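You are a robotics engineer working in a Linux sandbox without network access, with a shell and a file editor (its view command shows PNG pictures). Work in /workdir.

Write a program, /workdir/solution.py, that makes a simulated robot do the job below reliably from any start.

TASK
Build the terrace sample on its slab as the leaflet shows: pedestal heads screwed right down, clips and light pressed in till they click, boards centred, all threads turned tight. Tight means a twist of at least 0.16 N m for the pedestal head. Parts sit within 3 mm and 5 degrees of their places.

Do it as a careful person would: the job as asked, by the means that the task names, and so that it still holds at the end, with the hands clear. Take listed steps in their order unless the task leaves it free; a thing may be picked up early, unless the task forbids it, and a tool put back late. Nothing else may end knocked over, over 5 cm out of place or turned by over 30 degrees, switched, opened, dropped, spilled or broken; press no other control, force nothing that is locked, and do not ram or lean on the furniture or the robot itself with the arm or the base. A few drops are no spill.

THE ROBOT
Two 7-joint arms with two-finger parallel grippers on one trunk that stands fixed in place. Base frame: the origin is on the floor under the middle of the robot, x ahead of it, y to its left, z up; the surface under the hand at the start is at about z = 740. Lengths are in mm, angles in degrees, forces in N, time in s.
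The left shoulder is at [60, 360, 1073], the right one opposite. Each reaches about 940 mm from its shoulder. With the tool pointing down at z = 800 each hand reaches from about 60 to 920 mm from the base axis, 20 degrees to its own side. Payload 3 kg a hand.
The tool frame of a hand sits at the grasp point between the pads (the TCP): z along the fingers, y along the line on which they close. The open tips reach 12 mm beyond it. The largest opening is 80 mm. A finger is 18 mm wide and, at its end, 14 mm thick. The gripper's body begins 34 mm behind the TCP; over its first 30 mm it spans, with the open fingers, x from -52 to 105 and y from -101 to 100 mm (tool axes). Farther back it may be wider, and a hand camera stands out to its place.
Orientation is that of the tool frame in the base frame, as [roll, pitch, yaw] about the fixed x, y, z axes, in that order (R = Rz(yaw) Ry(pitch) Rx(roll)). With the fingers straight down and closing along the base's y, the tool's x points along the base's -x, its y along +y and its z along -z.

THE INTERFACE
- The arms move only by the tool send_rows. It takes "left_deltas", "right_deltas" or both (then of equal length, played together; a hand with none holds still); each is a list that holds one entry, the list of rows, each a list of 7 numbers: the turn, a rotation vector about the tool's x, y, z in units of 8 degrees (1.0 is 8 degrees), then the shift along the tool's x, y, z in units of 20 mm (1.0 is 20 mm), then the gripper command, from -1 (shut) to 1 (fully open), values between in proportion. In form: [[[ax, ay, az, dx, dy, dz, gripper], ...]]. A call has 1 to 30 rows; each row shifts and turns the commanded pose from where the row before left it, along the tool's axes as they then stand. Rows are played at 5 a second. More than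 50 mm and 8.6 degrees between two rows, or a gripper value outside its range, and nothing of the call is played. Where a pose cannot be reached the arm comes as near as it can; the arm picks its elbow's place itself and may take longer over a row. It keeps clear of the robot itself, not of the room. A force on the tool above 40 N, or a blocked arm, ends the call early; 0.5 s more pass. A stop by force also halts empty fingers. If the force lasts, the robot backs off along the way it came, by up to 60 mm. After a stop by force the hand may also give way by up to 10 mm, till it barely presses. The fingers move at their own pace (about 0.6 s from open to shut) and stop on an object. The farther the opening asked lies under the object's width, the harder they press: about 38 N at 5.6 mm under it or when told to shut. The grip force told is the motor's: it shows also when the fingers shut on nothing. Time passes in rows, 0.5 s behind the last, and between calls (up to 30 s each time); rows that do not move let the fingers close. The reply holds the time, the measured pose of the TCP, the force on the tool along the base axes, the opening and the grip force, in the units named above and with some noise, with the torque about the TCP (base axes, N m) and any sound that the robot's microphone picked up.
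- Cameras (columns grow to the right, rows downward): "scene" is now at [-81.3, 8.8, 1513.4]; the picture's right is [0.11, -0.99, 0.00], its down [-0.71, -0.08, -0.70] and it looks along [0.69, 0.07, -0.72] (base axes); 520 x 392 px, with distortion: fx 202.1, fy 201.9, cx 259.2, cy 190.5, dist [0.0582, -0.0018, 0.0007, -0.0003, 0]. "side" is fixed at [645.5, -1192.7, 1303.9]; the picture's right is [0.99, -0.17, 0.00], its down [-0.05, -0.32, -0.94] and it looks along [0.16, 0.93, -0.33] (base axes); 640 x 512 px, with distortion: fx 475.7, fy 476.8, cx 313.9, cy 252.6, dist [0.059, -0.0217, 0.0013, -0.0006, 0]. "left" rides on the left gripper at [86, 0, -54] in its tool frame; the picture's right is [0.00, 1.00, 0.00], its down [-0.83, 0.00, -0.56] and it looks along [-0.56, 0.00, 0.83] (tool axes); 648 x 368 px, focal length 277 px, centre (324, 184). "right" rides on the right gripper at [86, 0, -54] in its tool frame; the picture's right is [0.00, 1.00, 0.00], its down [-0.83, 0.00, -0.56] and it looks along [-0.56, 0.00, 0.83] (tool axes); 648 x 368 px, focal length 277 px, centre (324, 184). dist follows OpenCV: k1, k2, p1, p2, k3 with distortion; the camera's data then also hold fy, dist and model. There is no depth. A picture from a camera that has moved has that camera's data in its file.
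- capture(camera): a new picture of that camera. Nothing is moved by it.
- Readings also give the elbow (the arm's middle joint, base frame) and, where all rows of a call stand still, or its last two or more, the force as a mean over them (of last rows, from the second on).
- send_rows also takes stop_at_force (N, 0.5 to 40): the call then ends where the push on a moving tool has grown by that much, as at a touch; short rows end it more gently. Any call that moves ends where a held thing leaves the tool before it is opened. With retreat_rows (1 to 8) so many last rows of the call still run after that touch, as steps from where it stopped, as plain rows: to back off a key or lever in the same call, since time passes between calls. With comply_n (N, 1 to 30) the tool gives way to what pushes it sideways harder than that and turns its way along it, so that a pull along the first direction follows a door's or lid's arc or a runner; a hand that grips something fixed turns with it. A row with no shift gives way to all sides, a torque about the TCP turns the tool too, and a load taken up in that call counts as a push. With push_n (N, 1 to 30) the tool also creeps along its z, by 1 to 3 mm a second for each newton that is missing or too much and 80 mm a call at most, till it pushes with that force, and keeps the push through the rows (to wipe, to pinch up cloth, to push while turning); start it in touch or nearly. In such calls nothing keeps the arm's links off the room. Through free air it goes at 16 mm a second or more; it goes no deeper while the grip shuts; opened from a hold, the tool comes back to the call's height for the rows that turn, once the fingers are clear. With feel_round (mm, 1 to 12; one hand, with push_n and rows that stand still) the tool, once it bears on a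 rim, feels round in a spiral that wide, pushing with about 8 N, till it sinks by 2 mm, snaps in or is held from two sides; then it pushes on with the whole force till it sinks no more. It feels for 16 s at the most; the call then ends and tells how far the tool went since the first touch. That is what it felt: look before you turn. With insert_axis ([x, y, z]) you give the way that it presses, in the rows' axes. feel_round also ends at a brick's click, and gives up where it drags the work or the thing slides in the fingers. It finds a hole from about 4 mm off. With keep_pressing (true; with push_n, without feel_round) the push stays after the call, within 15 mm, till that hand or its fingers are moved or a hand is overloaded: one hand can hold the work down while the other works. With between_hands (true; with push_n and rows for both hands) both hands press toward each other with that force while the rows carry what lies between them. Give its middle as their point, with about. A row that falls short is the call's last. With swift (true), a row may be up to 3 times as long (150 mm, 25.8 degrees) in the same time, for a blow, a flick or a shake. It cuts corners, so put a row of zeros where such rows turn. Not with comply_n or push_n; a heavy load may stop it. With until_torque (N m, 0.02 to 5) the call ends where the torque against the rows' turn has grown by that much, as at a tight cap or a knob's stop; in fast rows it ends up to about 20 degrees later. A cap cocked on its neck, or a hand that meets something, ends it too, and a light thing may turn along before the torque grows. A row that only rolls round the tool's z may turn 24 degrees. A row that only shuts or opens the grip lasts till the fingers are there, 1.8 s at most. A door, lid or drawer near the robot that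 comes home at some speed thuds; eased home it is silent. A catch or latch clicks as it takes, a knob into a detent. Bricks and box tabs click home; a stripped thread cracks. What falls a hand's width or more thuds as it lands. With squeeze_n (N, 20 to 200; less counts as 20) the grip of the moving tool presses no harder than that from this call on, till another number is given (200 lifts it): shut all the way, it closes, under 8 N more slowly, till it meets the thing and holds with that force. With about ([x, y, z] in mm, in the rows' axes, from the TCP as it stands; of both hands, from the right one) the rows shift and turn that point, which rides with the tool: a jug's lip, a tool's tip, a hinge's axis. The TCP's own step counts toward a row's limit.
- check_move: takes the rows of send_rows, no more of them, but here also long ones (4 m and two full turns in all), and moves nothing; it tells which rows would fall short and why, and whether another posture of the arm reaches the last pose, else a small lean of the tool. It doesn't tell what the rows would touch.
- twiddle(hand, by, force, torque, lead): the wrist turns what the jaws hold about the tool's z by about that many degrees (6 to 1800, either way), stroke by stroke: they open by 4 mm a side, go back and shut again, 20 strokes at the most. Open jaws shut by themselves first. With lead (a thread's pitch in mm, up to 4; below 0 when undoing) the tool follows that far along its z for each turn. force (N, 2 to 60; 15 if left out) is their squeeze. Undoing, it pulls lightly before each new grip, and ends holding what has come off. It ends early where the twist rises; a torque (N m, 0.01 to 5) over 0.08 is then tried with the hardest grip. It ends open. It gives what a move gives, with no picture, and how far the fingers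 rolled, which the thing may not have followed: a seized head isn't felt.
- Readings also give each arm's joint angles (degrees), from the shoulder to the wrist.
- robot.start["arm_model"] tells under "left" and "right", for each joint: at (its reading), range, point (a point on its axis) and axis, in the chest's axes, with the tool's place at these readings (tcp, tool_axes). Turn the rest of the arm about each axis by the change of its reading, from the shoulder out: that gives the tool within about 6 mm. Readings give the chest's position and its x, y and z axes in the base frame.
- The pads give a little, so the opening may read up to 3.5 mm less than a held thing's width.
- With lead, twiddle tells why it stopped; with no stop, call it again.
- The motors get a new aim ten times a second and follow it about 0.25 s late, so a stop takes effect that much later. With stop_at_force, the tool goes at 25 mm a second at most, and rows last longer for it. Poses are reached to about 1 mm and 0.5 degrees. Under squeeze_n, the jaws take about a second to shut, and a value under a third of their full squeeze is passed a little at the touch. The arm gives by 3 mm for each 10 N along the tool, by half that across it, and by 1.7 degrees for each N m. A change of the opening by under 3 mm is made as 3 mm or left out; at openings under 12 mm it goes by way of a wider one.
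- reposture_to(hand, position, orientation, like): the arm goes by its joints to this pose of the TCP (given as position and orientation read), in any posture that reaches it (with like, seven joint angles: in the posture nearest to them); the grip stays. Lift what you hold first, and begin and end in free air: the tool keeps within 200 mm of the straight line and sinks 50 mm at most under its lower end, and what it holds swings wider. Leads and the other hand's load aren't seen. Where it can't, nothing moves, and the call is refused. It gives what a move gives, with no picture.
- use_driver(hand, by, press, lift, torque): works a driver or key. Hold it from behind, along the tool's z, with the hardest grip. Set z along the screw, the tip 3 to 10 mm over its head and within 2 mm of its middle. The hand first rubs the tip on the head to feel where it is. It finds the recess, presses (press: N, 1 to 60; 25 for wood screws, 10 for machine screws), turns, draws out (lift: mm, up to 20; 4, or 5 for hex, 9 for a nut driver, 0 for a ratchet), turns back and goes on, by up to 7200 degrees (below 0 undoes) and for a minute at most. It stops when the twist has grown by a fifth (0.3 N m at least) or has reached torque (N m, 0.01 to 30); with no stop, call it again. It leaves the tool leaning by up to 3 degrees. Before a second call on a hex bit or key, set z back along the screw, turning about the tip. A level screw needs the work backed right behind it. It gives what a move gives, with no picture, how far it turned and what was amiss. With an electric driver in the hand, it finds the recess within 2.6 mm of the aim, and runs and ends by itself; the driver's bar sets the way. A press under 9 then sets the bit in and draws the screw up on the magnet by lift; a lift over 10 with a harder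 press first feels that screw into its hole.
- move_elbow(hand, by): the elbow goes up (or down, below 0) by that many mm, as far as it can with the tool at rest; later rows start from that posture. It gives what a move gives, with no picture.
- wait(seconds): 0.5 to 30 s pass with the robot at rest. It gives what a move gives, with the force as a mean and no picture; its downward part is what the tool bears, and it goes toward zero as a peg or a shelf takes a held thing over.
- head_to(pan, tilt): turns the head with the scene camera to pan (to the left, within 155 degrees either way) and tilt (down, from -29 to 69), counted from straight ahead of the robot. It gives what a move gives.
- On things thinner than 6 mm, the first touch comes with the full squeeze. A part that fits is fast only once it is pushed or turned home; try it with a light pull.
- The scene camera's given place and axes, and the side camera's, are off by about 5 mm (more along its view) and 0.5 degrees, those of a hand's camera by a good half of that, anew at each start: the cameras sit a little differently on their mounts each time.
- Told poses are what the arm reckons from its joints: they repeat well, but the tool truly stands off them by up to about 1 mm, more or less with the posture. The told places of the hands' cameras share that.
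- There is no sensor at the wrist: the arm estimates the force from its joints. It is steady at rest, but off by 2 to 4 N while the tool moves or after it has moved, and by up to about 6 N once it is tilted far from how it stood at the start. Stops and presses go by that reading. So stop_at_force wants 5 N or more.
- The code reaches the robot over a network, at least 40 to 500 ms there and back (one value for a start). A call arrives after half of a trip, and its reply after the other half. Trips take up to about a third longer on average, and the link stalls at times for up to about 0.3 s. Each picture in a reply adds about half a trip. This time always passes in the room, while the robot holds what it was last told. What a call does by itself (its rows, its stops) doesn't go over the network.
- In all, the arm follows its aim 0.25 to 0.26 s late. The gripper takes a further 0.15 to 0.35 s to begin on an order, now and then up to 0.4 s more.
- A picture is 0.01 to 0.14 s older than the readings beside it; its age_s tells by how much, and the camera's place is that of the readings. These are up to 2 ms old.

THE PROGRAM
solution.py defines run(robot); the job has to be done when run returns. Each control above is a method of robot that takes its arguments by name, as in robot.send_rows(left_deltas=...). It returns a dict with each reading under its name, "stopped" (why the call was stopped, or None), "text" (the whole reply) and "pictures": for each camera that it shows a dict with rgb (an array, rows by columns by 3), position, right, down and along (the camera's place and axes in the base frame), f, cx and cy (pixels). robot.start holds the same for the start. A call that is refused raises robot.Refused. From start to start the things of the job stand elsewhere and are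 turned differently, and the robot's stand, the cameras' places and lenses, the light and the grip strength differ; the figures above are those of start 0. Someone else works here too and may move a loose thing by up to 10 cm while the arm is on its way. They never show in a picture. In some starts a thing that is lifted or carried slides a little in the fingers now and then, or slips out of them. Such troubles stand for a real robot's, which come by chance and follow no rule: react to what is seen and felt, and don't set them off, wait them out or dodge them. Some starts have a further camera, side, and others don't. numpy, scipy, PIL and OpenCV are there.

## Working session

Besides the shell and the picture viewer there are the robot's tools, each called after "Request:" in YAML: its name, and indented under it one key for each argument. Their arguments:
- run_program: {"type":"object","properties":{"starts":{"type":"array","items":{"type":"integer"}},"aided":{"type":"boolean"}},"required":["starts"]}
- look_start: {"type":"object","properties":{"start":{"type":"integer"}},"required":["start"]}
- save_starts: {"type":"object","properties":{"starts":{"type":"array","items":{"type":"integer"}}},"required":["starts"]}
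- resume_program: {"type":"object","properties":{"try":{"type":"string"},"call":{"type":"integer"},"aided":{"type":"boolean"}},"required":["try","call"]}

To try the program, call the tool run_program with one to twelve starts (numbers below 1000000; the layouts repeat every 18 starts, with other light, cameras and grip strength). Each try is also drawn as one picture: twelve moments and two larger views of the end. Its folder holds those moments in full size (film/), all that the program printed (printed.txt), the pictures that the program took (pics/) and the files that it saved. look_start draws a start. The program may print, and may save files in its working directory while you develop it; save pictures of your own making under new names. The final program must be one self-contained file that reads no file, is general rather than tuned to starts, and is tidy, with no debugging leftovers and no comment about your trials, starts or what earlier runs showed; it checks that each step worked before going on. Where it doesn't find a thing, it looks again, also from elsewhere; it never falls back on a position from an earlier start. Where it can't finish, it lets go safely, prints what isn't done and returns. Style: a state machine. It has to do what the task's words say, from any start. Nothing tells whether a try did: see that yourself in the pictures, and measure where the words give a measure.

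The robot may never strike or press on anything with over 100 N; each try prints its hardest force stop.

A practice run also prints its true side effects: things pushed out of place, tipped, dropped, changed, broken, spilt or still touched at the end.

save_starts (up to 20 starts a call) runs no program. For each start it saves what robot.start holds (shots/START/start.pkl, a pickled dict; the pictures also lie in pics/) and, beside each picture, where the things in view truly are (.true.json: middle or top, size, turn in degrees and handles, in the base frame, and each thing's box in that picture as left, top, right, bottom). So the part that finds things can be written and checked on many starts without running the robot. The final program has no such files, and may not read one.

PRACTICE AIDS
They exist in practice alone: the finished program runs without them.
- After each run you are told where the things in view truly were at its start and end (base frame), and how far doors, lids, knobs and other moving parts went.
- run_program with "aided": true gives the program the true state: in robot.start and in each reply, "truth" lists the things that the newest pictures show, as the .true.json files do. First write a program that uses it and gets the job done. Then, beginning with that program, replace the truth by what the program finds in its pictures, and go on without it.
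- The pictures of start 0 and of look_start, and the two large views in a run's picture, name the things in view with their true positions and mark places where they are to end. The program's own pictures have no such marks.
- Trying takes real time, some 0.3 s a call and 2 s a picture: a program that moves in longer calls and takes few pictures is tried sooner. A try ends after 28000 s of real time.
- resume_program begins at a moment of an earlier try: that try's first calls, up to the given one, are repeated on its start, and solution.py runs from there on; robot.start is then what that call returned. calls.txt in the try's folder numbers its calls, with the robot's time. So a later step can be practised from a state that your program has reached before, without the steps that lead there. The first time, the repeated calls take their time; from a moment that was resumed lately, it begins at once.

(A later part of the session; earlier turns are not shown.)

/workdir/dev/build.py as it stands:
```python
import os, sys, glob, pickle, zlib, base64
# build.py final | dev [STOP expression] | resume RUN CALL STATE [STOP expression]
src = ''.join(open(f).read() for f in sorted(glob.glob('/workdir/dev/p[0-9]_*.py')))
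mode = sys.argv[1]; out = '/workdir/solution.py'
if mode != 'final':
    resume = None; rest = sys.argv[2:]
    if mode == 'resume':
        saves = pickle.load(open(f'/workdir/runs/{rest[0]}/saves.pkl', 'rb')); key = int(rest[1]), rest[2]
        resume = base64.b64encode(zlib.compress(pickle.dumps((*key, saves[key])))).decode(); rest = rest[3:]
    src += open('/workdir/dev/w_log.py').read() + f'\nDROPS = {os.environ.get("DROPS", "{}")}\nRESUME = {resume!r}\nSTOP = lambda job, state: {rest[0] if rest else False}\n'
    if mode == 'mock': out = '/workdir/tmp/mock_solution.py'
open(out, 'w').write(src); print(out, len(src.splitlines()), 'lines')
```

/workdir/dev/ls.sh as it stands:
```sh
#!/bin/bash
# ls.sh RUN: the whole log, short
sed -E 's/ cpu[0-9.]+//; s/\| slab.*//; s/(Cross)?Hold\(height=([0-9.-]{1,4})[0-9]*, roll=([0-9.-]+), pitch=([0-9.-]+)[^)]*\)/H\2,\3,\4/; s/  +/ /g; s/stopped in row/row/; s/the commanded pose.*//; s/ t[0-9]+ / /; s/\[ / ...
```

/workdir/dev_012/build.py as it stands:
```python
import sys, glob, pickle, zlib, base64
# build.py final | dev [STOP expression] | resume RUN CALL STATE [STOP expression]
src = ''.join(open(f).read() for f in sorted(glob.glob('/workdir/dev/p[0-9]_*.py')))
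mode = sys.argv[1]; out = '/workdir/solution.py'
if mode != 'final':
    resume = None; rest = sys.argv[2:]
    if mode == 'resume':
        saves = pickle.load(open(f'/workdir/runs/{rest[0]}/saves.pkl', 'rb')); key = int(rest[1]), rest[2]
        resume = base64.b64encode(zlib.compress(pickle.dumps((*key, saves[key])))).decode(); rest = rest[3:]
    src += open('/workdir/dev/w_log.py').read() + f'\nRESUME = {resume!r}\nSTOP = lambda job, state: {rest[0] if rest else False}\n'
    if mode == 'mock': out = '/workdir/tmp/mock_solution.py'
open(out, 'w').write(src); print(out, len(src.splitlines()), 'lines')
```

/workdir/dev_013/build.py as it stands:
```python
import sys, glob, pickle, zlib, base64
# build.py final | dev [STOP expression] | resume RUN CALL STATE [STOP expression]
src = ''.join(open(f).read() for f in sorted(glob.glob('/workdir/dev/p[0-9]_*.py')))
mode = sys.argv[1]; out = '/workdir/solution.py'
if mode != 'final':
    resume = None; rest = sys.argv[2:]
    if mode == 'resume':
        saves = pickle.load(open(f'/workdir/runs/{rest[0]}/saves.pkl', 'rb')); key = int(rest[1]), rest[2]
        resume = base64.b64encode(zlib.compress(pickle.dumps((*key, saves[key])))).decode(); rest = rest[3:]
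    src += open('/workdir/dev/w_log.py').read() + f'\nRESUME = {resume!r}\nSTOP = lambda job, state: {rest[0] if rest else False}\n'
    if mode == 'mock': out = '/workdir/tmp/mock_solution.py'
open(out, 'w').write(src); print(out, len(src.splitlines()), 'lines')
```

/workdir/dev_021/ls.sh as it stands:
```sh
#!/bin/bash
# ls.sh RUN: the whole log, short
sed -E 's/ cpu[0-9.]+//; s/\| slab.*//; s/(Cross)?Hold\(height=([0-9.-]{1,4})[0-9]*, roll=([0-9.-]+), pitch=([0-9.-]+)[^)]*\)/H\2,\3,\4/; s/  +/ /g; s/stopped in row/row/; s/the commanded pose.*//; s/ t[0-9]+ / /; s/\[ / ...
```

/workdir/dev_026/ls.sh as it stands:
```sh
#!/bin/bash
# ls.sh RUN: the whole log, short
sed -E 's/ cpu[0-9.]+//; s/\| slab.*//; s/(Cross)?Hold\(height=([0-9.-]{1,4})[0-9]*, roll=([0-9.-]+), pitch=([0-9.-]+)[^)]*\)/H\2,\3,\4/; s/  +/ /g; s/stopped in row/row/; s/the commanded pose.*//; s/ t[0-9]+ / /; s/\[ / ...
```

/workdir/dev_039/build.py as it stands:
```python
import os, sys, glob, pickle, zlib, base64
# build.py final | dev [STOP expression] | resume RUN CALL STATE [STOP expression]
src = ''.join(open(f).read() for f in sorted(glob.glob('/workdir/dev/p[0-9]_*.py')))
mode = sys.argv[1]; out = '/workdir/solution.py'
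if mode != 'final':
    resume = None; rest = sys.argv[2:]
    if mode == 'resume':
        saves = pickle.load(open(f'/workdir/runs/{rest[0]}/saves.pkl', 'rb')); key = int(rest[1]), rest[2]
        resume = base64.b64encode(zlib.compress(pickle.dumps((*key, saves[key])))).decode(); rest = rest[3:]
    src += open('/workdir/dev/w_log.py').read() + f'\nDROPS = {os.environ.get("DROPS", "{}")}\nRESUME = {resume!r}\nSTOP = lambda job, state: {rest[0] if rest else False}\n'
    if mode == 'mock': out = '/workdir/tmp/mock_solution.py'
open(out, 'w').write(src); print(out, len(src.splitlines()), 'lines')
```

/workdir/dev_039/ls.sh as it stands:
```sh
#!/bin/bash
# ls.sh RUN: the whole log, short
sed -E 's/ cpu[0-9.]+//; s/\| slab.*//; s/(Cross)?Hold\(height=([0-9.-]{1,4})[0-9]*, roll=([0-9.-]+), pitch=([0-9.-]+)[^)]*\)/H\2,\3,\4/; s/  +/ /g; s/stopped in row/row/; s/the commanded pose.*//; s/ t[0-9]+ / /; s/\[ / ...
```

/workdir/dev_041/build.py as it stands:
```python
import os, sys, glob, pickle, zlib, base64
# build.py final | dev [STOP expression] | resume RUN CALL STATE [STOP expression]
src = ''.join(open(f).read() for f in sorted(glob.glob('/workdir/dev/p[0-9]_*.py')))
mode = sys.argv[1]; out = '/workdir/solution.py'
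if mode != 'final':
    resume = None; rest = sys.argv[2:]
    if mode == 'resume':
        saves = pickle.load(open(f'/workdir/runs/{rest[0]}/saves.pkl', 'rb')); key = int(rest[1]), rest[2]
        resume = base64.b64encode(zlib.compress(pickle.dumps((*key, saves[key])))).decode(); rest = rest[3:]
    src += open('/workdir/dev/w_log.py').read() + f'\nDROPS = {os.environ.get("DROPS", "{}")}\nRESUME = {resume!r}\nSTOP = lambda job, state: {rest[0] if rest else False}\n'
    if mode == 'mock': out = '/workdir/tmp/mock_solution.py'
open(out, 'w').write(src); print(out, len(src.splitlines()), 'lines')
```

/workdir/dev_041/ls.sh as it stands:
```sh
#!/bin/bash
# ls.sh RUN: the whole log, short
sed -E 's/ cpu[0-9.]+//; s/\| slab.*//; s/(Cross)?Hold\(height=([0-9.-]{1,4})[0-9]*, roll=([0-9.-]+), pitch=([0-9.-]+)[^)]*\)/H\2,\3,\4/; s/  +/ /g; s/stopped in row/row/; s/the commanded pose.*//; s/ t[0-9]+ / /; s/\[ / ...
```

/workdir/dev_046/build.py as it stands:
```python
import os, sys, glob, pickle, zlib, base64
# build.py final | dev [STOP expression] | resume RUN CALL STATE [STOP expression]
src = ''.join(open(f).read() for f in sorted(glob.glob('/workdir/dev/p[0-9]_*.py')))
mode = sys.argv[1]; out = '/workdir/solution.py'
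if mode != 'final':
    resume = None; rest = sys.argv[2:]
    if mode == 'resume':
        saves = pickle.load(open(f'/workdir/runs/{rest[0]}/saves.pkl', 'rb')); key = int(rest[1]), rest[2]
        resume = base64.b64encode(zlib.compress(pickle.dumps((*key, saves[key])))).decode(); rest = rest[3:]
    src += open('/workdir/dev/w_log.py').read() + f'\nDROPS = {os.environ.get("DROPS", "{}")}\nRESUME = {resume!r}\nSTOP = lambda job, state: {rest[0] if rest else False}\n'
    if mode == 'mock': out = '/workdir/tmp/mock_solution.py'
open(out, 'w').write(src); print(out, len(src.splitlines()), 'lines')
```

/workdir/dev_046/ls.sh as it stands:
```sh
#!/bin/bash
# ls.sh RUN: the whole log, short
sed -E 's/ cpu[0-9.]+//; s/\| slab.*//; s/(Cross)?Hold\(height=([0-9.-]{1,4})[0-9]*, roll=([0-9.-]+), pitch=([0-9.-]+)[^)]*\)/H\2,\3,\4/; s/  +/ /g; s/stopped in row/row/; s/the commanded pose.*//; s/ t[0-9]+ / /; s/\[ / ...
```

Request:
resume_program:
  try: "047_start260"
  call: 541
  aided: true

```text
start 260: the program ran to its end; ended at 2487 s after 604 calls; force stops 1, the hardest at 41 N; side effects: none; picture: runs/051_start260/film.png
truly, at the start (base frame, mm): pedestal slab middle [726.0, 75.0, 766.0], turned -94.0 degrees; joist pad middle [708.0, -269.0, 744.0], turned -76.0 degrees; joist pad middle [677.0, -352.0, 744.0], turned -105.0 degrees; joist pad middle [770.0, -276.0, 744.0], turned -87.0 degrees; joist pad middle [826.0, -400.0, 744.0], turned -58.0 degrees; aluminium joist middle [860.0, 387.0, 752.0], turned 4.0 degrees; aluminium joist middle [892.0, -251.0, 752.0], turned -25.0 degrees; reeded teak board middle [583.0, 381.0, 750.0], turned -83.0 degrees; drilled teak board middle [761.0, 363.0, 750.0], turned -88.0 degrees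; reeded teak board middle [680.0, 365.0, 750.0], turned -90.0 degrees; pedestal head middle [713.0, -126.0, 766.0], turned -91.0 degrees; pedestal head middle [712.0, -195.0, 766.0], turned -93.0 degrees; pedestal head middle [789.0, -124.0, 766.0], turned -89.0 degrees; pedestal head middle [785.0, -203.0, 766.0], turned -86.0 degrees; board clip middle [564.0, -123.0, 754.0], turned -85.0 degrees; board clip middle [568.0, -171.0, 754.0], turned -85.0 degrees
truly, at the end (base frame, mm): pedestal slab middle [681.0, 76.0, 766.0], turned -94.0 degrees; joist pad middle [587.0, 2.0, 807.0], turned -64.0 degrees; joist pad middle [599.0, 162.0, 807.0], turned -46.0 degrees; joist pad middle [763.0, -11.0, 807.0], turned -31.0 degrees; aluminium joist middle [687.0, 155.0, 823.0], turned 86.0 degrees; aluminium joist middle [674.0, -5.0, 823.0], turned -94.0 degrees; reeded teak board middle [667.0, 378.0, 771.0], turned -74.0 degrees; drilled teak board middle [760.0, 363.0, 750.0], turned -88.0 degrees; reeded teak board middle [680.0, 365.0, 750.0], turned -90.0 degrees; pedestal head middle [775.0, 149.0, 804.0], turned -54.0 degrees; pedestal head middle [599.0, 162.0, 804.0], turned -38.0 degrees; pedestal head middle [587.0, 3.0, 804.0], turned -61.0 degrees; pedestal head middle [763.0, -10.0, 804.0], turned -56.0 degrees; board clip middle [687.0, 155.0, 837.0], turned -59.0 degrees; board clip middle [740.0, -9.0, 837.0], turned -74.0 degrees; board clip middle [675.0, -5.0, 838.0], turned -56.0 degrees
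48 log lines; last: [1143] t2487 PARK>DONE cpu0.0
CARRY: the light left the fingers
CHECK: the light isn't at its place
FIND_FALLEN: no light is to be seen
DRAG: the light isn't where it was
FIND_FALLEN: no light is to be seen
FIND_FALLEN: no light is to be seen
Not done: light
```

View /workdir/runs/051_start260/film.png

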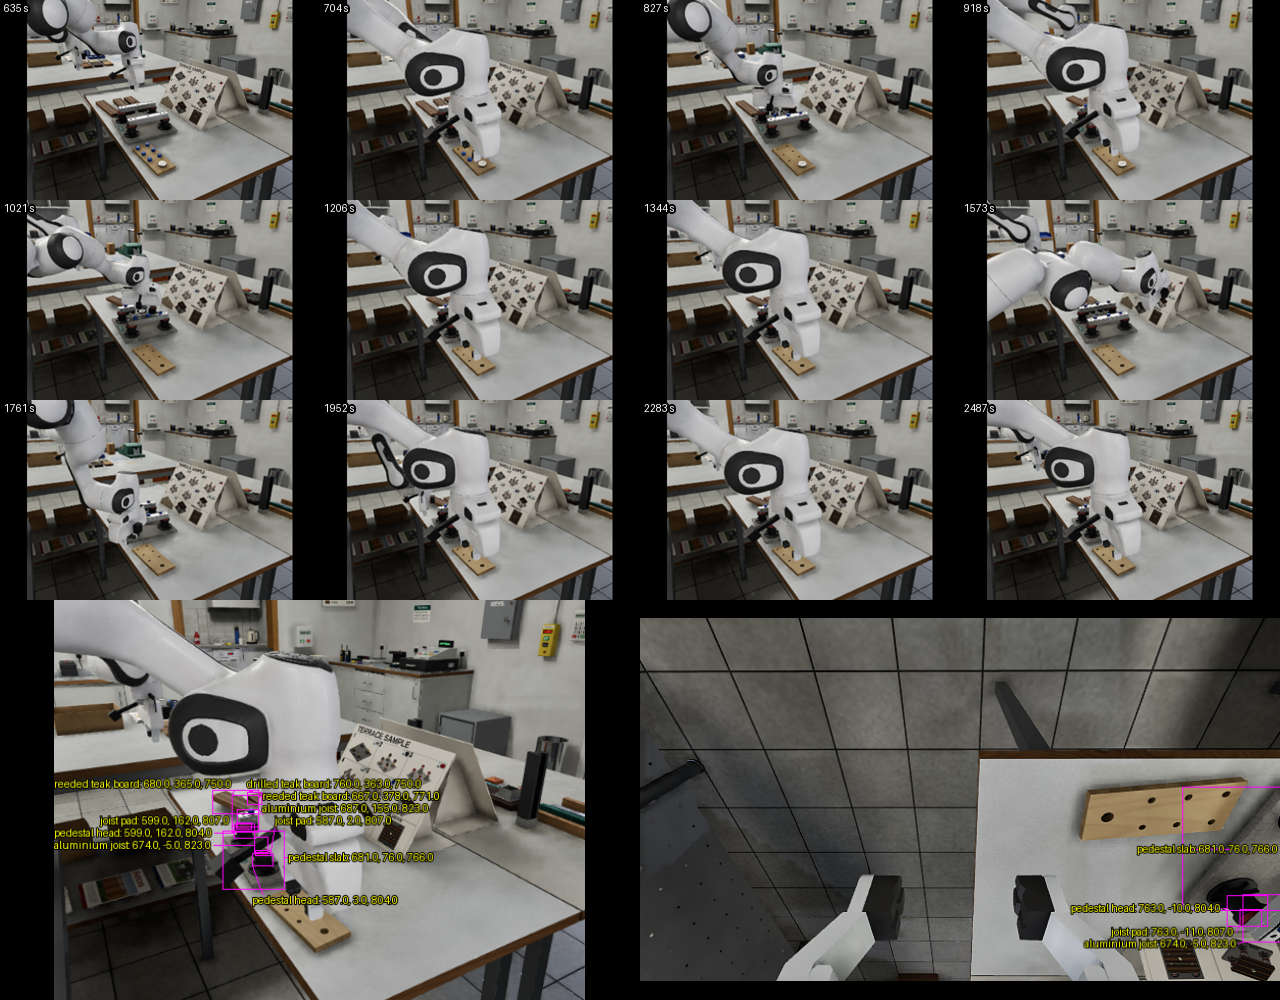

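```bash
cd /workdir && dev/ls.sh 051_start260; ls runs/051_start260; grep -n "board" runs/047_start260/log.txt | cut -c1-170 | head -30
```

```text
[541] CHOOSE>SIGHT seat19 right light [602. -270.3 752.5] H2,0,0 turn 30 cost 0 
[541] SIGHT>GRASP light [600.6 -270.6 752.5] (no truth)
 ! practice drop at [620.1, -184.1, 912.3]
CARRY: the light left the fingers
[553] FIND_FALLEN>CHOOSE light [601.4 -270.9 752.9] (no truth) 
[566] CHOOSE>SIGHT seat19 right light [601.4 -270.9 752.9] H2,0,0 turn 225 cost 0 
[566] SIGHT>GRASP light [600.9 -270.8 752.9] (no truth)
[577] LOWER>PRESS off [0.3 -0.4 -4.4] F[2.2 1.7 0.1]
CHECK: the light isn't at its place
[596] CHECK>RECOVER light [687.1 74. 868.9] (no truth) 
FIND_FALLEN: no light is to be seen
[601] FIND_FALLEN>RECOVER light [700. -450. 740.6] (no truth) 
[735] CHOOSE>SEARCH
[735] SEARCH>FIND_FALLEN 
 ~ 822 move_elbow [558.5, -450.1, 1000.7] [-87, -8, 76, 132, 10, 51, -18] 
 ~ 823 reposture_to [558.1, -450.0, 1000.5] [-22, -2, 12, 132, 1, 50, -11] 
[756] FIND_FALLEN>CHOOSE light [732.3 53.3 860.5] (no truth) 
[836] CHOOSE>DRAG
DRAG: the light isn't where it was
 ~ 859 move_elbow [560.0, -450.2, 1000.5] [-87, -7, 76, 132, 9, 50, -17] 
 ~ 860 reposture_to [560.3, -450.4, 1000.7] [-25, -2, 15, 132, 0, 50, -10] 
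 ~ 907 move_elbow [560.8, 449.9, 1000.0] [-82, -5, 71, 131, 6, 50, -15] 
 ~ 908 reposture_to [561.2, 449.8, 999.7] [-24, -2, 14, 132, 1, 50, -11] 
 ~ 968 move_elbow [558.7, -448.2, 998.7] [-123, 4, 114, 132, -5, 50, -6] 
 ~ 969 reposture_to [558.9, -448.4, 998.9] [-12, -2, 2, 132, 0, 50, -10] 
FIND_FALLEN: no light is to be seen
[986] CHOOSE>SEARCH
[986] SEARCH>FIND_FALLEN 
 ~ 1027 move_elbow [559.8, -450.5, 999.8] [-107, 12, 98, 131, -15, 52, 1] 
 ~ 1028 reposture_to [560.2, -449.6, 1000.0] [8, -2, -18, 132, 0, 50, -10] 
FIND_FALLEN: no light is to be seen
Not done: light
[1143] GIVE_UP>PARK
[1143] PARK>DONE
calls.txt
film
film.png
log.txt
log2.txt
pics
printed.txt
saves.pkl
shots.pkl
solution.py
3:[14] t53 SURVEY>DRAW_SLAB cpu6.3 | slab [725.5  75.4 740.6] err [-0.5  0.4  1.1] dyaw 0.2 tilt 0.0/0 slab[725  75 740] holder[ 593 -200  740] head[ 784 -202  740] head[
116:[475] t838 CHOOSE>SIGHT cpu0.0 seat16 left board [582.1 380.3 740.5] Hold(height=8, roll=0.0, pitch=0.0, cost=0.0, depth=5.0) turn 0 cost 5 
117:[475] t844 SIGHT>GRASP cpu0.1 board [582.7 380.3 740.3] err [-0.3 -0.7  0.7] dyaw -0.3 tilt 0.0/0
118:[478] t854 GRASP>CARRY cpu0.1 board [582.7 380.4 760.5] err [-0.3 -0.6 20.9] dyaw -0.3 tilt 0.0/0 inhand [-0.1 -0.1 19.7] [ 0.2 -0.1  0.1] | slab [680.7  76.9 739.6] 
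119:[485] t858 CARRY>LOWER cpu0.1 board [667.7  78.1 903.9] err [-0.2 -1.  -0.7] dyaw -0.1 tilt 0.2/0 inhand [-0.1  0.4 20.6] [0.3 0.1 0. ] | slab [680.   75.5 739.6] err
121:[494] t870 CHECK>CHOOSE cpu0.2 board [745.6  70.6 835.6] err [-0.4 -0.4  0. ] dyaw -0.3 tilt 0.0/0 | slab [679.4  75.7 740.2] err [-1.6 -0.3  0.7] dyaw -0.3 tilt 0.0/
122:[496] t870 CHOOSE>SIGHT cpu0.0 seat17 left board [679.5 364.2 740.4] Hold(height=8, roll=0.0, pitch=0.0, cost=0.0, depth=5.0) turn 0 cost 15 
123:[496] t873 SIGHT>GRASP cpu0.1 board [679.3 364.3 740.2] err [-0.7 -0.7  0.6] dyaw -0.1 tilt 0.0/0
124:[498] t881 GRASP>CARRY cpu0.1 board [679.6 364.3 760.4] err [-0.4 -0.7 20.8] dyaw -0.2 tilt 0.0/0 inhand [-0.5 -0.  19.7] [ 0.1 -0.1  0.1] | slab [679.4  75.7 740.2] 
125:[504] t884 CARRY>LOWER cpu0.1 board [694.7  74.8 904.7] err [-0.4 -1.2 -0.9] dyaw -0.2 tilt 0.2/0 inhand [-0.5  0.3 20.1] [ 0.2 -0.  -0. ] | slab [680.   75.4 740. ] 
127:[512] t895 CHECK>CHOOSE cpu0.2 board [613.4  80.6 835.5] err [-1.6 -0.4 -0.1] dyaw -0.4 tilt 0.0/0 | slab [679.9  75.5 739.8] err [-1.1 -0.5  0.3] dyaw -0.2 tilt 0.0/
128:[514] t895 CHOOSE>SIGHT cpu0.0 seat18 left drilled board [760.  361.7 740.2] Hold(height=13, roll=0.0, pitch=0.0, cost=3, depth=5.0) turn 0 cost 17 
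129:[514] t898 SIGHT>GRASP cpu0.1 drilled board [760.  361.8 740.1] err [-1.  -1.2  0.5] dyaw 0.0 tilt 0.0/0
130:[516] t906 GRASP>CARRY cpu0.1 drilled board [760.6 362.3 760.3] err [-0.5 -0.7 20.7] dyaw 0.0 tilt 0.1/0 inhand [-0.1 -0.  24.2] [ 0.1 -0.1  0.1] | slab [679.9  75.5 
131:[522] t910 CARRY>LOWER cpu0.2 drilled board [600.7  80.7 904.3] err [-0.3 -1.3 -0.3] dyaw 0.0 tilt 0.2/0 inhand [-1.1  0.1 24.3] [0.2 0.1 0.1] | slab [680.3  75.4 739
133:[530] t938 CHECK>CHOOSE cpu2.3 drilled board [680.1  75.6 835.1] err [-0.9 -0.4 -0.4] dyaw 0.1 tilt 0.0/0 | slab [680.1  75.3 739.9] err [-0.9 -0.7  0.4] dyaw -0.3 ti
```

```bash
cd /workdir && grep -n "seat19" runs/047_start258/log.txt runs/047_start263/log.txt | cut -c1-200; grep -cE "^[A-Z]" runs/047_start258/log.txt runs/047_start263/log.txt runs/047_start260/log.txt; grep -E "^[A-Z]" runs/047_start258/log.txt runs/047_start263/log.txt runs/047_start260/log.txt; ls runs | grep -E "^04[0-5]" | tr '\n' ' '
```

```text
runs/047_start258/log.txt:166:[619] t1250 CHOOSE>SIGHT cpu0.0 seat19 right light [ 578.9 -286.3  752.3] Hold(height=2, roll=0, pitch=0, cost=0, depth=5.0) turn 30 cost 0 
runs/047_start263/log.txt:146:[553] t1046 CHOOSE>SIGHT cpu0.0 seat19 right light [ 581.8 -286.9  751.2] Hold(height=2, roll=0, pitch=0, cost=0, depth=5.0) turn 30 cost 0 
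runs/047_start258/log.txt:4
runs/047_start263/log.txt:2
runs/047_start260/log.txt:0
runs/047_start258/log.txt:CARRY: the pad left the fingers
runs/047_start258/log.txt:CARRY: the pad left the fingers
runs/047_start258/log.txt:CARRY: the pad left the fingers
runs/047_start258/log.txt:CARRY: the board left the fingers
runs/047_start263/log.txt:GRASP: the joist left the fingers
runs/047_start263/log.txt:RECOVER: the left arm was stopped: stopped in row 1 (left hand): the held thing left the tool; the commanded pose is now the measured one
040_start212 040_start230 040_start231 040_start232 040_start233 040_start234 040_start235 040_start236 040_start237 040_start238 040_start239 040_start240 041_start241 041_start242 041_start243 041_start244 041_start245 041_start246 041_start247 041_start248 041_start249 041_start250 041_start251 041_start252 042_start231 042_start240 042_start241 042_start250 043_start241 044_start241 045_start241 
```

```bash
cd /workdir && DROPS="{19:[0.6,0.5,0.5]}" python3 dev/build.py dev
```

```text
/workdir/solution.py 2061 lines
```

Request:
run_program:
  starts: [254,256,257,261]
  aided: true

```text
start 254: the program ran to its end; ended at 1150 s after 668 calls; force stops 0; side effects: none; picture: runs/052_start254/film.png
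truly, at the start (base frame, mm): pedestal slab middle [736.0, 66.0, 766.0], turned -87.0 degrees; joist pad middle [706.0, -294.0, 744.0], turned -79.0 degrees; joist pad middle [661.0, -375.0, 744.0], turned -97.0 degrees; joist pad middle [777.0, -294.0, 744.0], turned -115.0 degrees; joist pad middle [812.0, -383.0, 744.0], turned -81.0 degrees; aluminium joist middle [855.0, 420.0, 752.0], turned 11.0 degrees; aluminium joist middle [855.0, -225.0, 752.0], turned -2.0 degrees; reeded teak board middle [594.0, 373.0, 750.0], turned -92.0 degrees; drilled teak board middle [769.0, 377.0, 750.0], turned -90.0 degrees; reeded teak board middle [680.0, 396.0, 750.0], turned -92.0 degrees; pedestal head middle [712.0, -117.0, 766.0], turned -92.0 degrees; pedestal head middle [708.0, -194.0, 766.0], turned -94.0 degrees; pedestal head middle [785.0, -130.0, 766.0], turned -90.0 degrees; pedestal head middle [783.0, -208.0, 766.0], turned -93.0 degrees; board clip middle [583.0, -144.0, 754.0], turned -87.0 degrees; board clip middle [586.0, -192.0, 754.0], turned -87.0 degrees
truly, at the end (base frame, mm): pedestal slab middle [714.0, 65.0, 766.0], turned -89.0 degrees; joist pad middle [625.0, 144.0, 807.0], turned -48.0 degrees; joist pad middle [802.0, -14.0, 807.0], turned -66.0 degrees; joist pad middle [627.0, -15.0, 807.0], turned -99.0 degrees; joist pad middle [801.0, 146.0, 807.0], turned -50.0 degrees; aluminium joist middle [712.0, 145.0, 823.0], turned 91.0 degrees; aluminium joist middle [714.0, -14.0, 823.0], turned -89.0 degrees; reeded teak board middle [779.0, 66.0, 846.0], turned -89.0 degrees; drilled teak board middle [713.0, 66.0, 846.0], turned -89.0 degrees; reeded teak board middle [647.0, 64.0, 846.0], turned -89.0 degrees; pedestal head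 middle [801.0, 146.0, 804.0], turned -65.0 degrees; pedestal head middle [625.0, 144.0, 804.0], turned -47.0 degrees; pedestal head middle [627.0, -16.0, 804.0], turned -70.0 degrees; pedestal head middle [803.0, -13.0, 804.0], turned -65.0 degrees; marker light middle [713.0, 66.0, 858.0], turned -57.0 degrees; clip holder middle [612.0, -223.0, 746.0], turned -86.0 degrees
171 log lines; last: [667] t1150 PARK>DONE cpu0.0
CARRY: the drilled board left the fingers
CARRY: the light left the fingers
CARRY: the light left the fingers
CARRY: the light left the fingers

start 256: the program ran to its end; ended at 1701 s after 900 calls; force stops 0; side effects: none; picture: runs/052_start256/film.png
truly, at the start (base frame, mm): pedestal slab middle [740.0, 82.0, 766.0], turned -87.0 degrees; joist pad middle [721.0, -293.0, 744.0], turned -93.0 degrees; joist pad middle [590.0, -385.0, 744.0], turned -94.0 degrees; joist pad middle [780.0, -290.0, 744.0], turned -90.0 degrees; joist pad middle [668.0, -393.0, 744.0], turned -84.0 degrees; aluminium joist middle [857.0, 349.0, 752.0], turned -8.0 degrees; aluminium joist middle [931.0, -218.0, 752.0], turned 16.0 degrees; reeded teak board middle [584.0, 406.0, 750.0], turned -92.0 degrees; drilled teak board middle [770.0, 370.0, 750.0], turned -90.0 degrees; reeded teak board middle [686.0, 388.0, 750.0], turned -89.0 degrees; pedestal head middle [702.0, -142.0, 766.0], turned -85.0 degrees; pedestal head middle [704.0, -221.0, 766.0], turned -98.0 degrees; pedestal head middle [787.0, -137.0, 766.0], turned -86.0 degrees; pedestal head middle [789.0, -223.0, 766.0], turned -94.0 degrees; board clip middle [571.0, -155.0, 754.0], turned -87.0 degrees; board clip middle [574.0, -203.0, 754.0], turned -87.0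 degrees
truly, at the end (base frame, mm): pedestal slab middle [722.0, 84.0, 766.0], turned -89.0 degrees; joist pad middle [632.0, 162.0, 807.0], turned -61.0 degrees; joist pad middle [635.0, 2.0, 807.0], turned -62.0 degrees; joist pad middle [808.0, 166.0, 807.0], turned -44.0 degrees; joist pad middle [811.0, 6.0, 807.0], turned -52.0 degrees; aluminium joist middle [720.0, 163.0, 823.0], turned 91.0 degrees; aluminium joist middle [723.0, 5.0, 823.0], turned -89.0 degrees; reeded teak board middle [656.0, 82.0, 846.0], turned -89.0 degrees; drilled teak board middle [721.0, 83.0, 846.0], turned -89.0 degrees; reeded teak board middle [787.0, 86.0, 846.0], turned -89.0 degrees; pedestal head middle [809.0, 166.0, 804.0], turned -57.0 degrees; pedestal head middle [633.0, 162.0, 804.0], turned -49.0 degrees; pedestal head middle [636.0, 2.0, 804.0], turned -58.0 degrees; pedestal head middle [812.0, 6.0, 804.0], turned -64.0 degrees; marker light middle [721.0, 83.0, 858.0], turned -59.0 degrees; clip holder middle [600.0, -233.0, 746.0], turned -87.0 degrees
184 log lines; last: [899] t1701 PARK>DONE cpu0.0
CARRY: the light left the fingers
CARRY: the light left the fingers
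FIND_FALLEN: no light is to be seen
SIGHT: the light isn't where it was
CARRY: the light left the fingers

start 257: the program ran to its end; ended at 2527 s after 1161 calls; force stops 0; side effects: none; picture: runs/052_start257/film.png
truly, at the start (base frame, mm): pedestal slab middle [738.0, 57.0, 766.0], turned -89.0 degrees; joist pad middle [689.0, -286.0, 744.0], turned -85.0 degrees; joist pad middle [593.0, -388.0, 744.0], turned -77.0 degrees; joist pad middle [754.0, -299.0, 744.0], turned -84.0 degrees; joist pad middle [685.0, -358.0, 744.0], turned -105.0 degrees; aluminium joist middle [941.0, 368.0, 752.0], turned -36.0 degrees; aluminium joist middle [855.0, -242.0, 752.0], turned 1.0 degrees; reeded teak board middle [566.0, 365.0, 750.0], turned -90.0 degrees; drilled teak board middle [784.0, 333.0, 750.0], turned -84.0 degrees; reeded teak board middle [643.0, 390.0, 750.0], turned -88.0 degrees; pedestal head middle [710.0, -123.0, 766.0], turned -92.0 degrees; pedestal head middle [694.0, -217.0, 766.0], turned -85.0 degrees; pedestal head middle [788.0, -133.0, 766.0], turned -88.0 degrees; pedestal head middle [781.0, -219.0, 766.0], turned -94.0 degrees; board clip middle [576.0, -122.0, 754.0], turned -88.0 degrees; board clip middle [577.0, -170.0, 754.0], turned -88.0 degrees
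truly, at the end (base frame, mm): pedestal slab middle [677.0, 57.0, 766.0], turned -90.0 degrees; joist pad middle [765.0, -22.0, 807.0], turned -70.0 degrees; joist pad middle [764.0, 138.0, 807.0], turned -47.0 degrees; joist pad middle [588.0, 136.0, 807.0], turned -53.0 degrees; joist pad middle [589.0, -23.0, 807.0], turned -74.0 degrees; aluminium joist middle [676.0, 138.0, 823.0], turned -90.0 degrees; aluminium joist middle [678.0, -22.0, 823.0], turned -90.0 degrees; reeded teak board middle [743.0, 58.0, 846.0], turned -89.0 degrees; drilled teak board middle [677.0, 57.0, 846.0], turned -89.0 degrees; reeded teak board middle [611.0, 57.0, 846.0], turned -89.0 degrees; pedestal head middle [764.0, 138.0, 804.0], turned -65.0 degrees; pedestal head middle [588.0, 137.0, 804.0], turned -34.0 degrees; pedestal head middle [590.0, -23.0, 804.0], turned -71.0 degrees; pedestal head middle [766.0, -22.0, 804.0], turned -63.0 degrees; board clip middle [610.0, 137.0, 837.0], turned -72.0 degrees; board clip middle [676.0, 138.0, 837.0], turned -72.0 degrees
178 log lines; last: [1159] t2527 PARK>DONE cpu0.0
CARRY: the light left the fingers
SIGHT: the light isn't where it was
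FIND_FALLEN: no light is to be seen
FIND_FALLEN: no light is to be seen
FIND_FALLEN: no light is to be seen
Not done: light

start 261: the program ran to its end; ended at 2021 s after 1023 calls; force stops 0; side effects: terrace marker on the floor; picture: runs/052_start261/film.png
truly, at the start (base frame, mm): pedestal slab middle [716.0, 63.0, 766.0], turned -98.0 degrees; joist pad middle [698.0, -282.0, 744.0], turned -91.0 degrees; joist pad middle [642.0, -376.0, 744.0], turned -79.0 degrees; joist pad middle [768.0, -291.0, 744.0], turned -100.0 degrees; joist pad middle [725.0, -383.0, 744.0], turned -104.0 degrees; aluminium joist middle [842.0, 392.0, 752.0], turned 2.0 degrees; aluminium joist middle [876.0, -261.0, 752.0], turned 10.0 degrees; reeded teak board middle [568.0, 372.0, 750.0], turned -92.0 degrees; drilled teak board middle [766.0, 364.0, 750.0], turned -90.0 degrees; reeded teak board middle [660.0, 359.0, 750.0], turned -95.0 degrees; pedestal head middle [715.0, -144.0, 766.0], turned -90.0 degrees; pedestal head middle [693.0, -217.0, 766.0], turned -95.0 degrees; pedestal head middle [794.0, -133.0, 766.0], turned -87.0 degrees; pedestal head middle [769.0, -219.0, 766.0], turned -85.0 degrees; board clip middle [566.0, -148.0, 754.0], turned -86.0 degrees; board clip middle [569.0, -196.0, 754.0], turned -86.0 degrees
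truly, at the end (base frame, mm): pedestal slab middle [696.0, 64.0, 766.0], turned -99.0 degrees; joist pad middle [770.0, -29.0, 807.0], turned -70.0 degrees; joist pad middle [597.0, 0.0, 807.0], turned -43.0 degrees; joist pad middle [796.0, 128.0, 807.0], turned -65.0 degrees; joist pad middle [623.0, 158.0, 807.0], turned -52.0 degrees; aluminium joist middle [709.0, 143.0, 823.0], turned 80.0 degrees; aluminium joist middle [684.0, -15.0, 823.0], turned -99.0 degrees; reeded teak board middle [761.0, 53.0, 846.0], turned -99.0 degrees; drilled teak board middle [696.0, 64.0, 846.0], turned -99.0 degrees; reeded teak board middle [631.0, 74.0, 846.0], turned -99.0 degrees; pedestal head middle [796.0, 128.0, 804.0], turned -69.0 degrees; pedestal head middle [622.0, 157.0, 804.0], turned -48.0 degrees; pedestal head middle [596.0, -1.0, 804.0], turned -85.0 degrees; pedestal head middle [770.0, -29.0, 804.0], turned -44.0 degrees; board clip middle [709.0, 143.0, 837.0], turned -66.0 degrees; board clip middle [619.0, -4.0, 837.0], turned -66.0 degrees
170 log lines; last: [1021] t2021 PARK>DONE cpu0.0
CARRY: the light left the fingers
FIND_FALLEN: no light is to be seen
FIND_FALLEN: no light is to be seen
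FIND_FALLEN: no light is to be seen
Not done: light
```

```bash
cd /workdir && for r in 254 256 257 261; do echo == $r; dev/ls.sh 052_start$r | awk '/seat19/{p=1} p' | grep -v "^ ~"; done
```

```text
== 254
[539] CHOOSE>SIGHT seat19 right light [616.1 -292.8 751.9] H2,0,0 turn 30 cost 0 
[539] SIGHT>GRASP light [616.1 -292.2 751.8] (no truth)
 ! practice drop at [646.4, -93.1, 924.5]
CARRY: the light left the fingers
[550] FIND_FALLEN>CHOOSE light [635. -162.7 760.1] (no truth) 
[562] CHOOSE>SIGHT seat19 left light [635. -162.7 760.1] H2,0,0 turn 225 cost 1 
[562] SIGHT>GRASP light [634.8 -162.8 760. ] (no truth)
 ! practice drop at [646.2, -87.1, 916.5]
CARRY: the light left the fingers
[574] FIND_FALLEN>CHOOSE light [634.2 -162.5 759.9] (no truth) 
[587] CHOOSE>SIGHT seat19 left light [634.2 -162.5 759.9] H2,0,0 turn 270 cost 0 
[587] SIGHT>GRASP light [634. -162.7 759.8] (no truth)
 ! practice drop at [645.9, -86.1, 918.8]
CARRY: the light left the fingers
[598] FIND_FALLEN>CHOOSE light [633.9 -162.2 760.1] (no truth) 
[611] CHOOSE>SIGHT seat19 right light [633.9 -162.2 760.1] H2,0,0 turn 0 cost 0 
[611] SIGHT>GRASP light [634.1 -162.3 760. ] (no truth)
[622] LOWER>PRESS off [0.4 0.2 1.1] F[1.1 0.9 0.7]
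[634] CHECK>CHOOSE light [669.1 63.9 857.1] (no truth) 
[636] CHOOSE>RETURN_SLAB
[636] RETURN_SLAB>CENTRE 
[643] CENTRE>PARK 
[667] PARK>DONE
== 256
[538] CHOOSE>SIGHT seat19 right light [604. -305. 751.1] H2,0,0 turn 30 cost 0 
[538] SIGHT>GRASP light [604.1 -303.1 751.1] (no truth)
 ! practice drop at [640.6, -87.8, 923.3]
CARRY: the light left the fingers
[549] FIND_FALLEN>CHOOSE light [623.9 -169.4 759.7] (no truth) 
[561] CHOOSE>SIGHT seat19 left light [623.9 -169.4 759.7] H2,0,0 turn 240 cost 0 
[561] SIGHT>GRASP light [624.1 -169.6 759.7] (no truth)
 ! practice drop at [639.1, -85.5, 915.5]
CARRY: the light left the fingers
FIND_FALLEN: no light is to be seen
[573] FIND_FALLEN>RECOVER light [700. -450. 739.6] (no truth) 
[706] CHOOSE>SEARCH
[706] SEARCH>FIND_FALLEN 
[731] FIND_FALLEN>CHOOSE light [619. -166.1 762. ] (no truth) 
[772] CHOOSE>SIGHT seat19 left light [619. -166.1 762. ] H2,0,12 turn 165 cost 13 
SIGHT: the light isn't where it was
[772] SIGHT>RECOVER light [619. -166.1 762. ] (no truth)
[780] FIND_FALLEN>CHOOSE light [619.1 -166.2 762. ] (no truth) 
[829] CHOOSE>SIGHT seat19 left light [619.1 -166.2 762. ] H2,0,12 turn 165 cost 13 
[829] SIGHT>GRASP light [619.1 -166. 761.9] (no truth)
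 ! practice drop at [631.4, -80.2, 914.9]
CARRY: the light left the fingers
[844] FIND_FALLEN>CHOOSE light [624.5 -169.6 759.5] (no truth) 
[857] CHOOSE>SIGHT seat19 left light [624.5 -169.6 759.5] H2,0,0 turn 240 cost 0 
[857] SIGHT>GRASP light [624.6 -169.8 759.5] (no truth)
[867] LOWER>PRESS off [0.6 -0.3 1. ] F[0.4 -1.7 1.3]
[879] CHECK>CHOOSE light [669.8 81.3 855.9] (no truth) 
[883] CHOOSE>RETURN_SLAB
[883] RETURN_SLAB>CENTRE 
[889] CENTRE>PARK 
[899] PARK>DONE
== 257
[524] CHOOSE>SIGHT seat19 right light [605.9 -270.5 750.8] H2,0,0 turn 30 cost 0 
[524] SIGHT>GRASP light [605.5 -269.9 750.8] (no truth)
 ! practice drop at [641.7, -107.0, 921.4]
CARRY: the light left the fingers
[536] FIND_FALLEN>CHOOSE light [538.4 -319.4 824.1] (no truth) 
[667] CHOOSE>SIGHT seat19 right light [538.4 -319.4 824.1] H7,0,-45 turn 0 cost 56 
SIGHT: the light isn't where it was
[667] SIGHT>RECOVER light [538.4 -319.4 824.1] (no truth)
FIND_FALLEN: no light is to be seen
[675] FIND_FALLEN>RECOVER light [700. -450. 739.5] (no truth) 
[816] CHOOSE>SEARCH
[816] SEARCH>FIND_FALLEN 
FIND_FALLEN: no light is to be seen
[985] CHOOSE>SEARCH
[985] SEARCH>FIND_FALLEN 
FIND_FALLEN: no light is to be seen
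Not done: light
[1159] GIVE_UP>PARK
[1159] PARK>DONE
== 261
[539] CHOOSE>SIGHT seat19 right light [599.5 -298.5 751.6] H2,0,0 turn 30 cost 0 
[539] SIGHT>GRASP light [600. -296. 751.5] (no truth)
 ! practice drop at [653.0, -96.1, 924.1]
CARRY: the light left the fingers
FIND_FALLEN: no light is to be seen
[551] FIND_FALLEN>RECOVER light [700. -450. 740.1] (no truth) 
[693] CHOOSE>SEARCH
[693] SEARCH>FIND_FALLEN 
FIND_FALLEN: no light is to be seen
[857] CHOOSE>SEARCH
[857] SEARCH>FIND_FALLEN 
FIND_FALLEN: no light is to be seen
Not done: light
[1021] GIVE_UP>PARK
[1021] PARK>DONE
```

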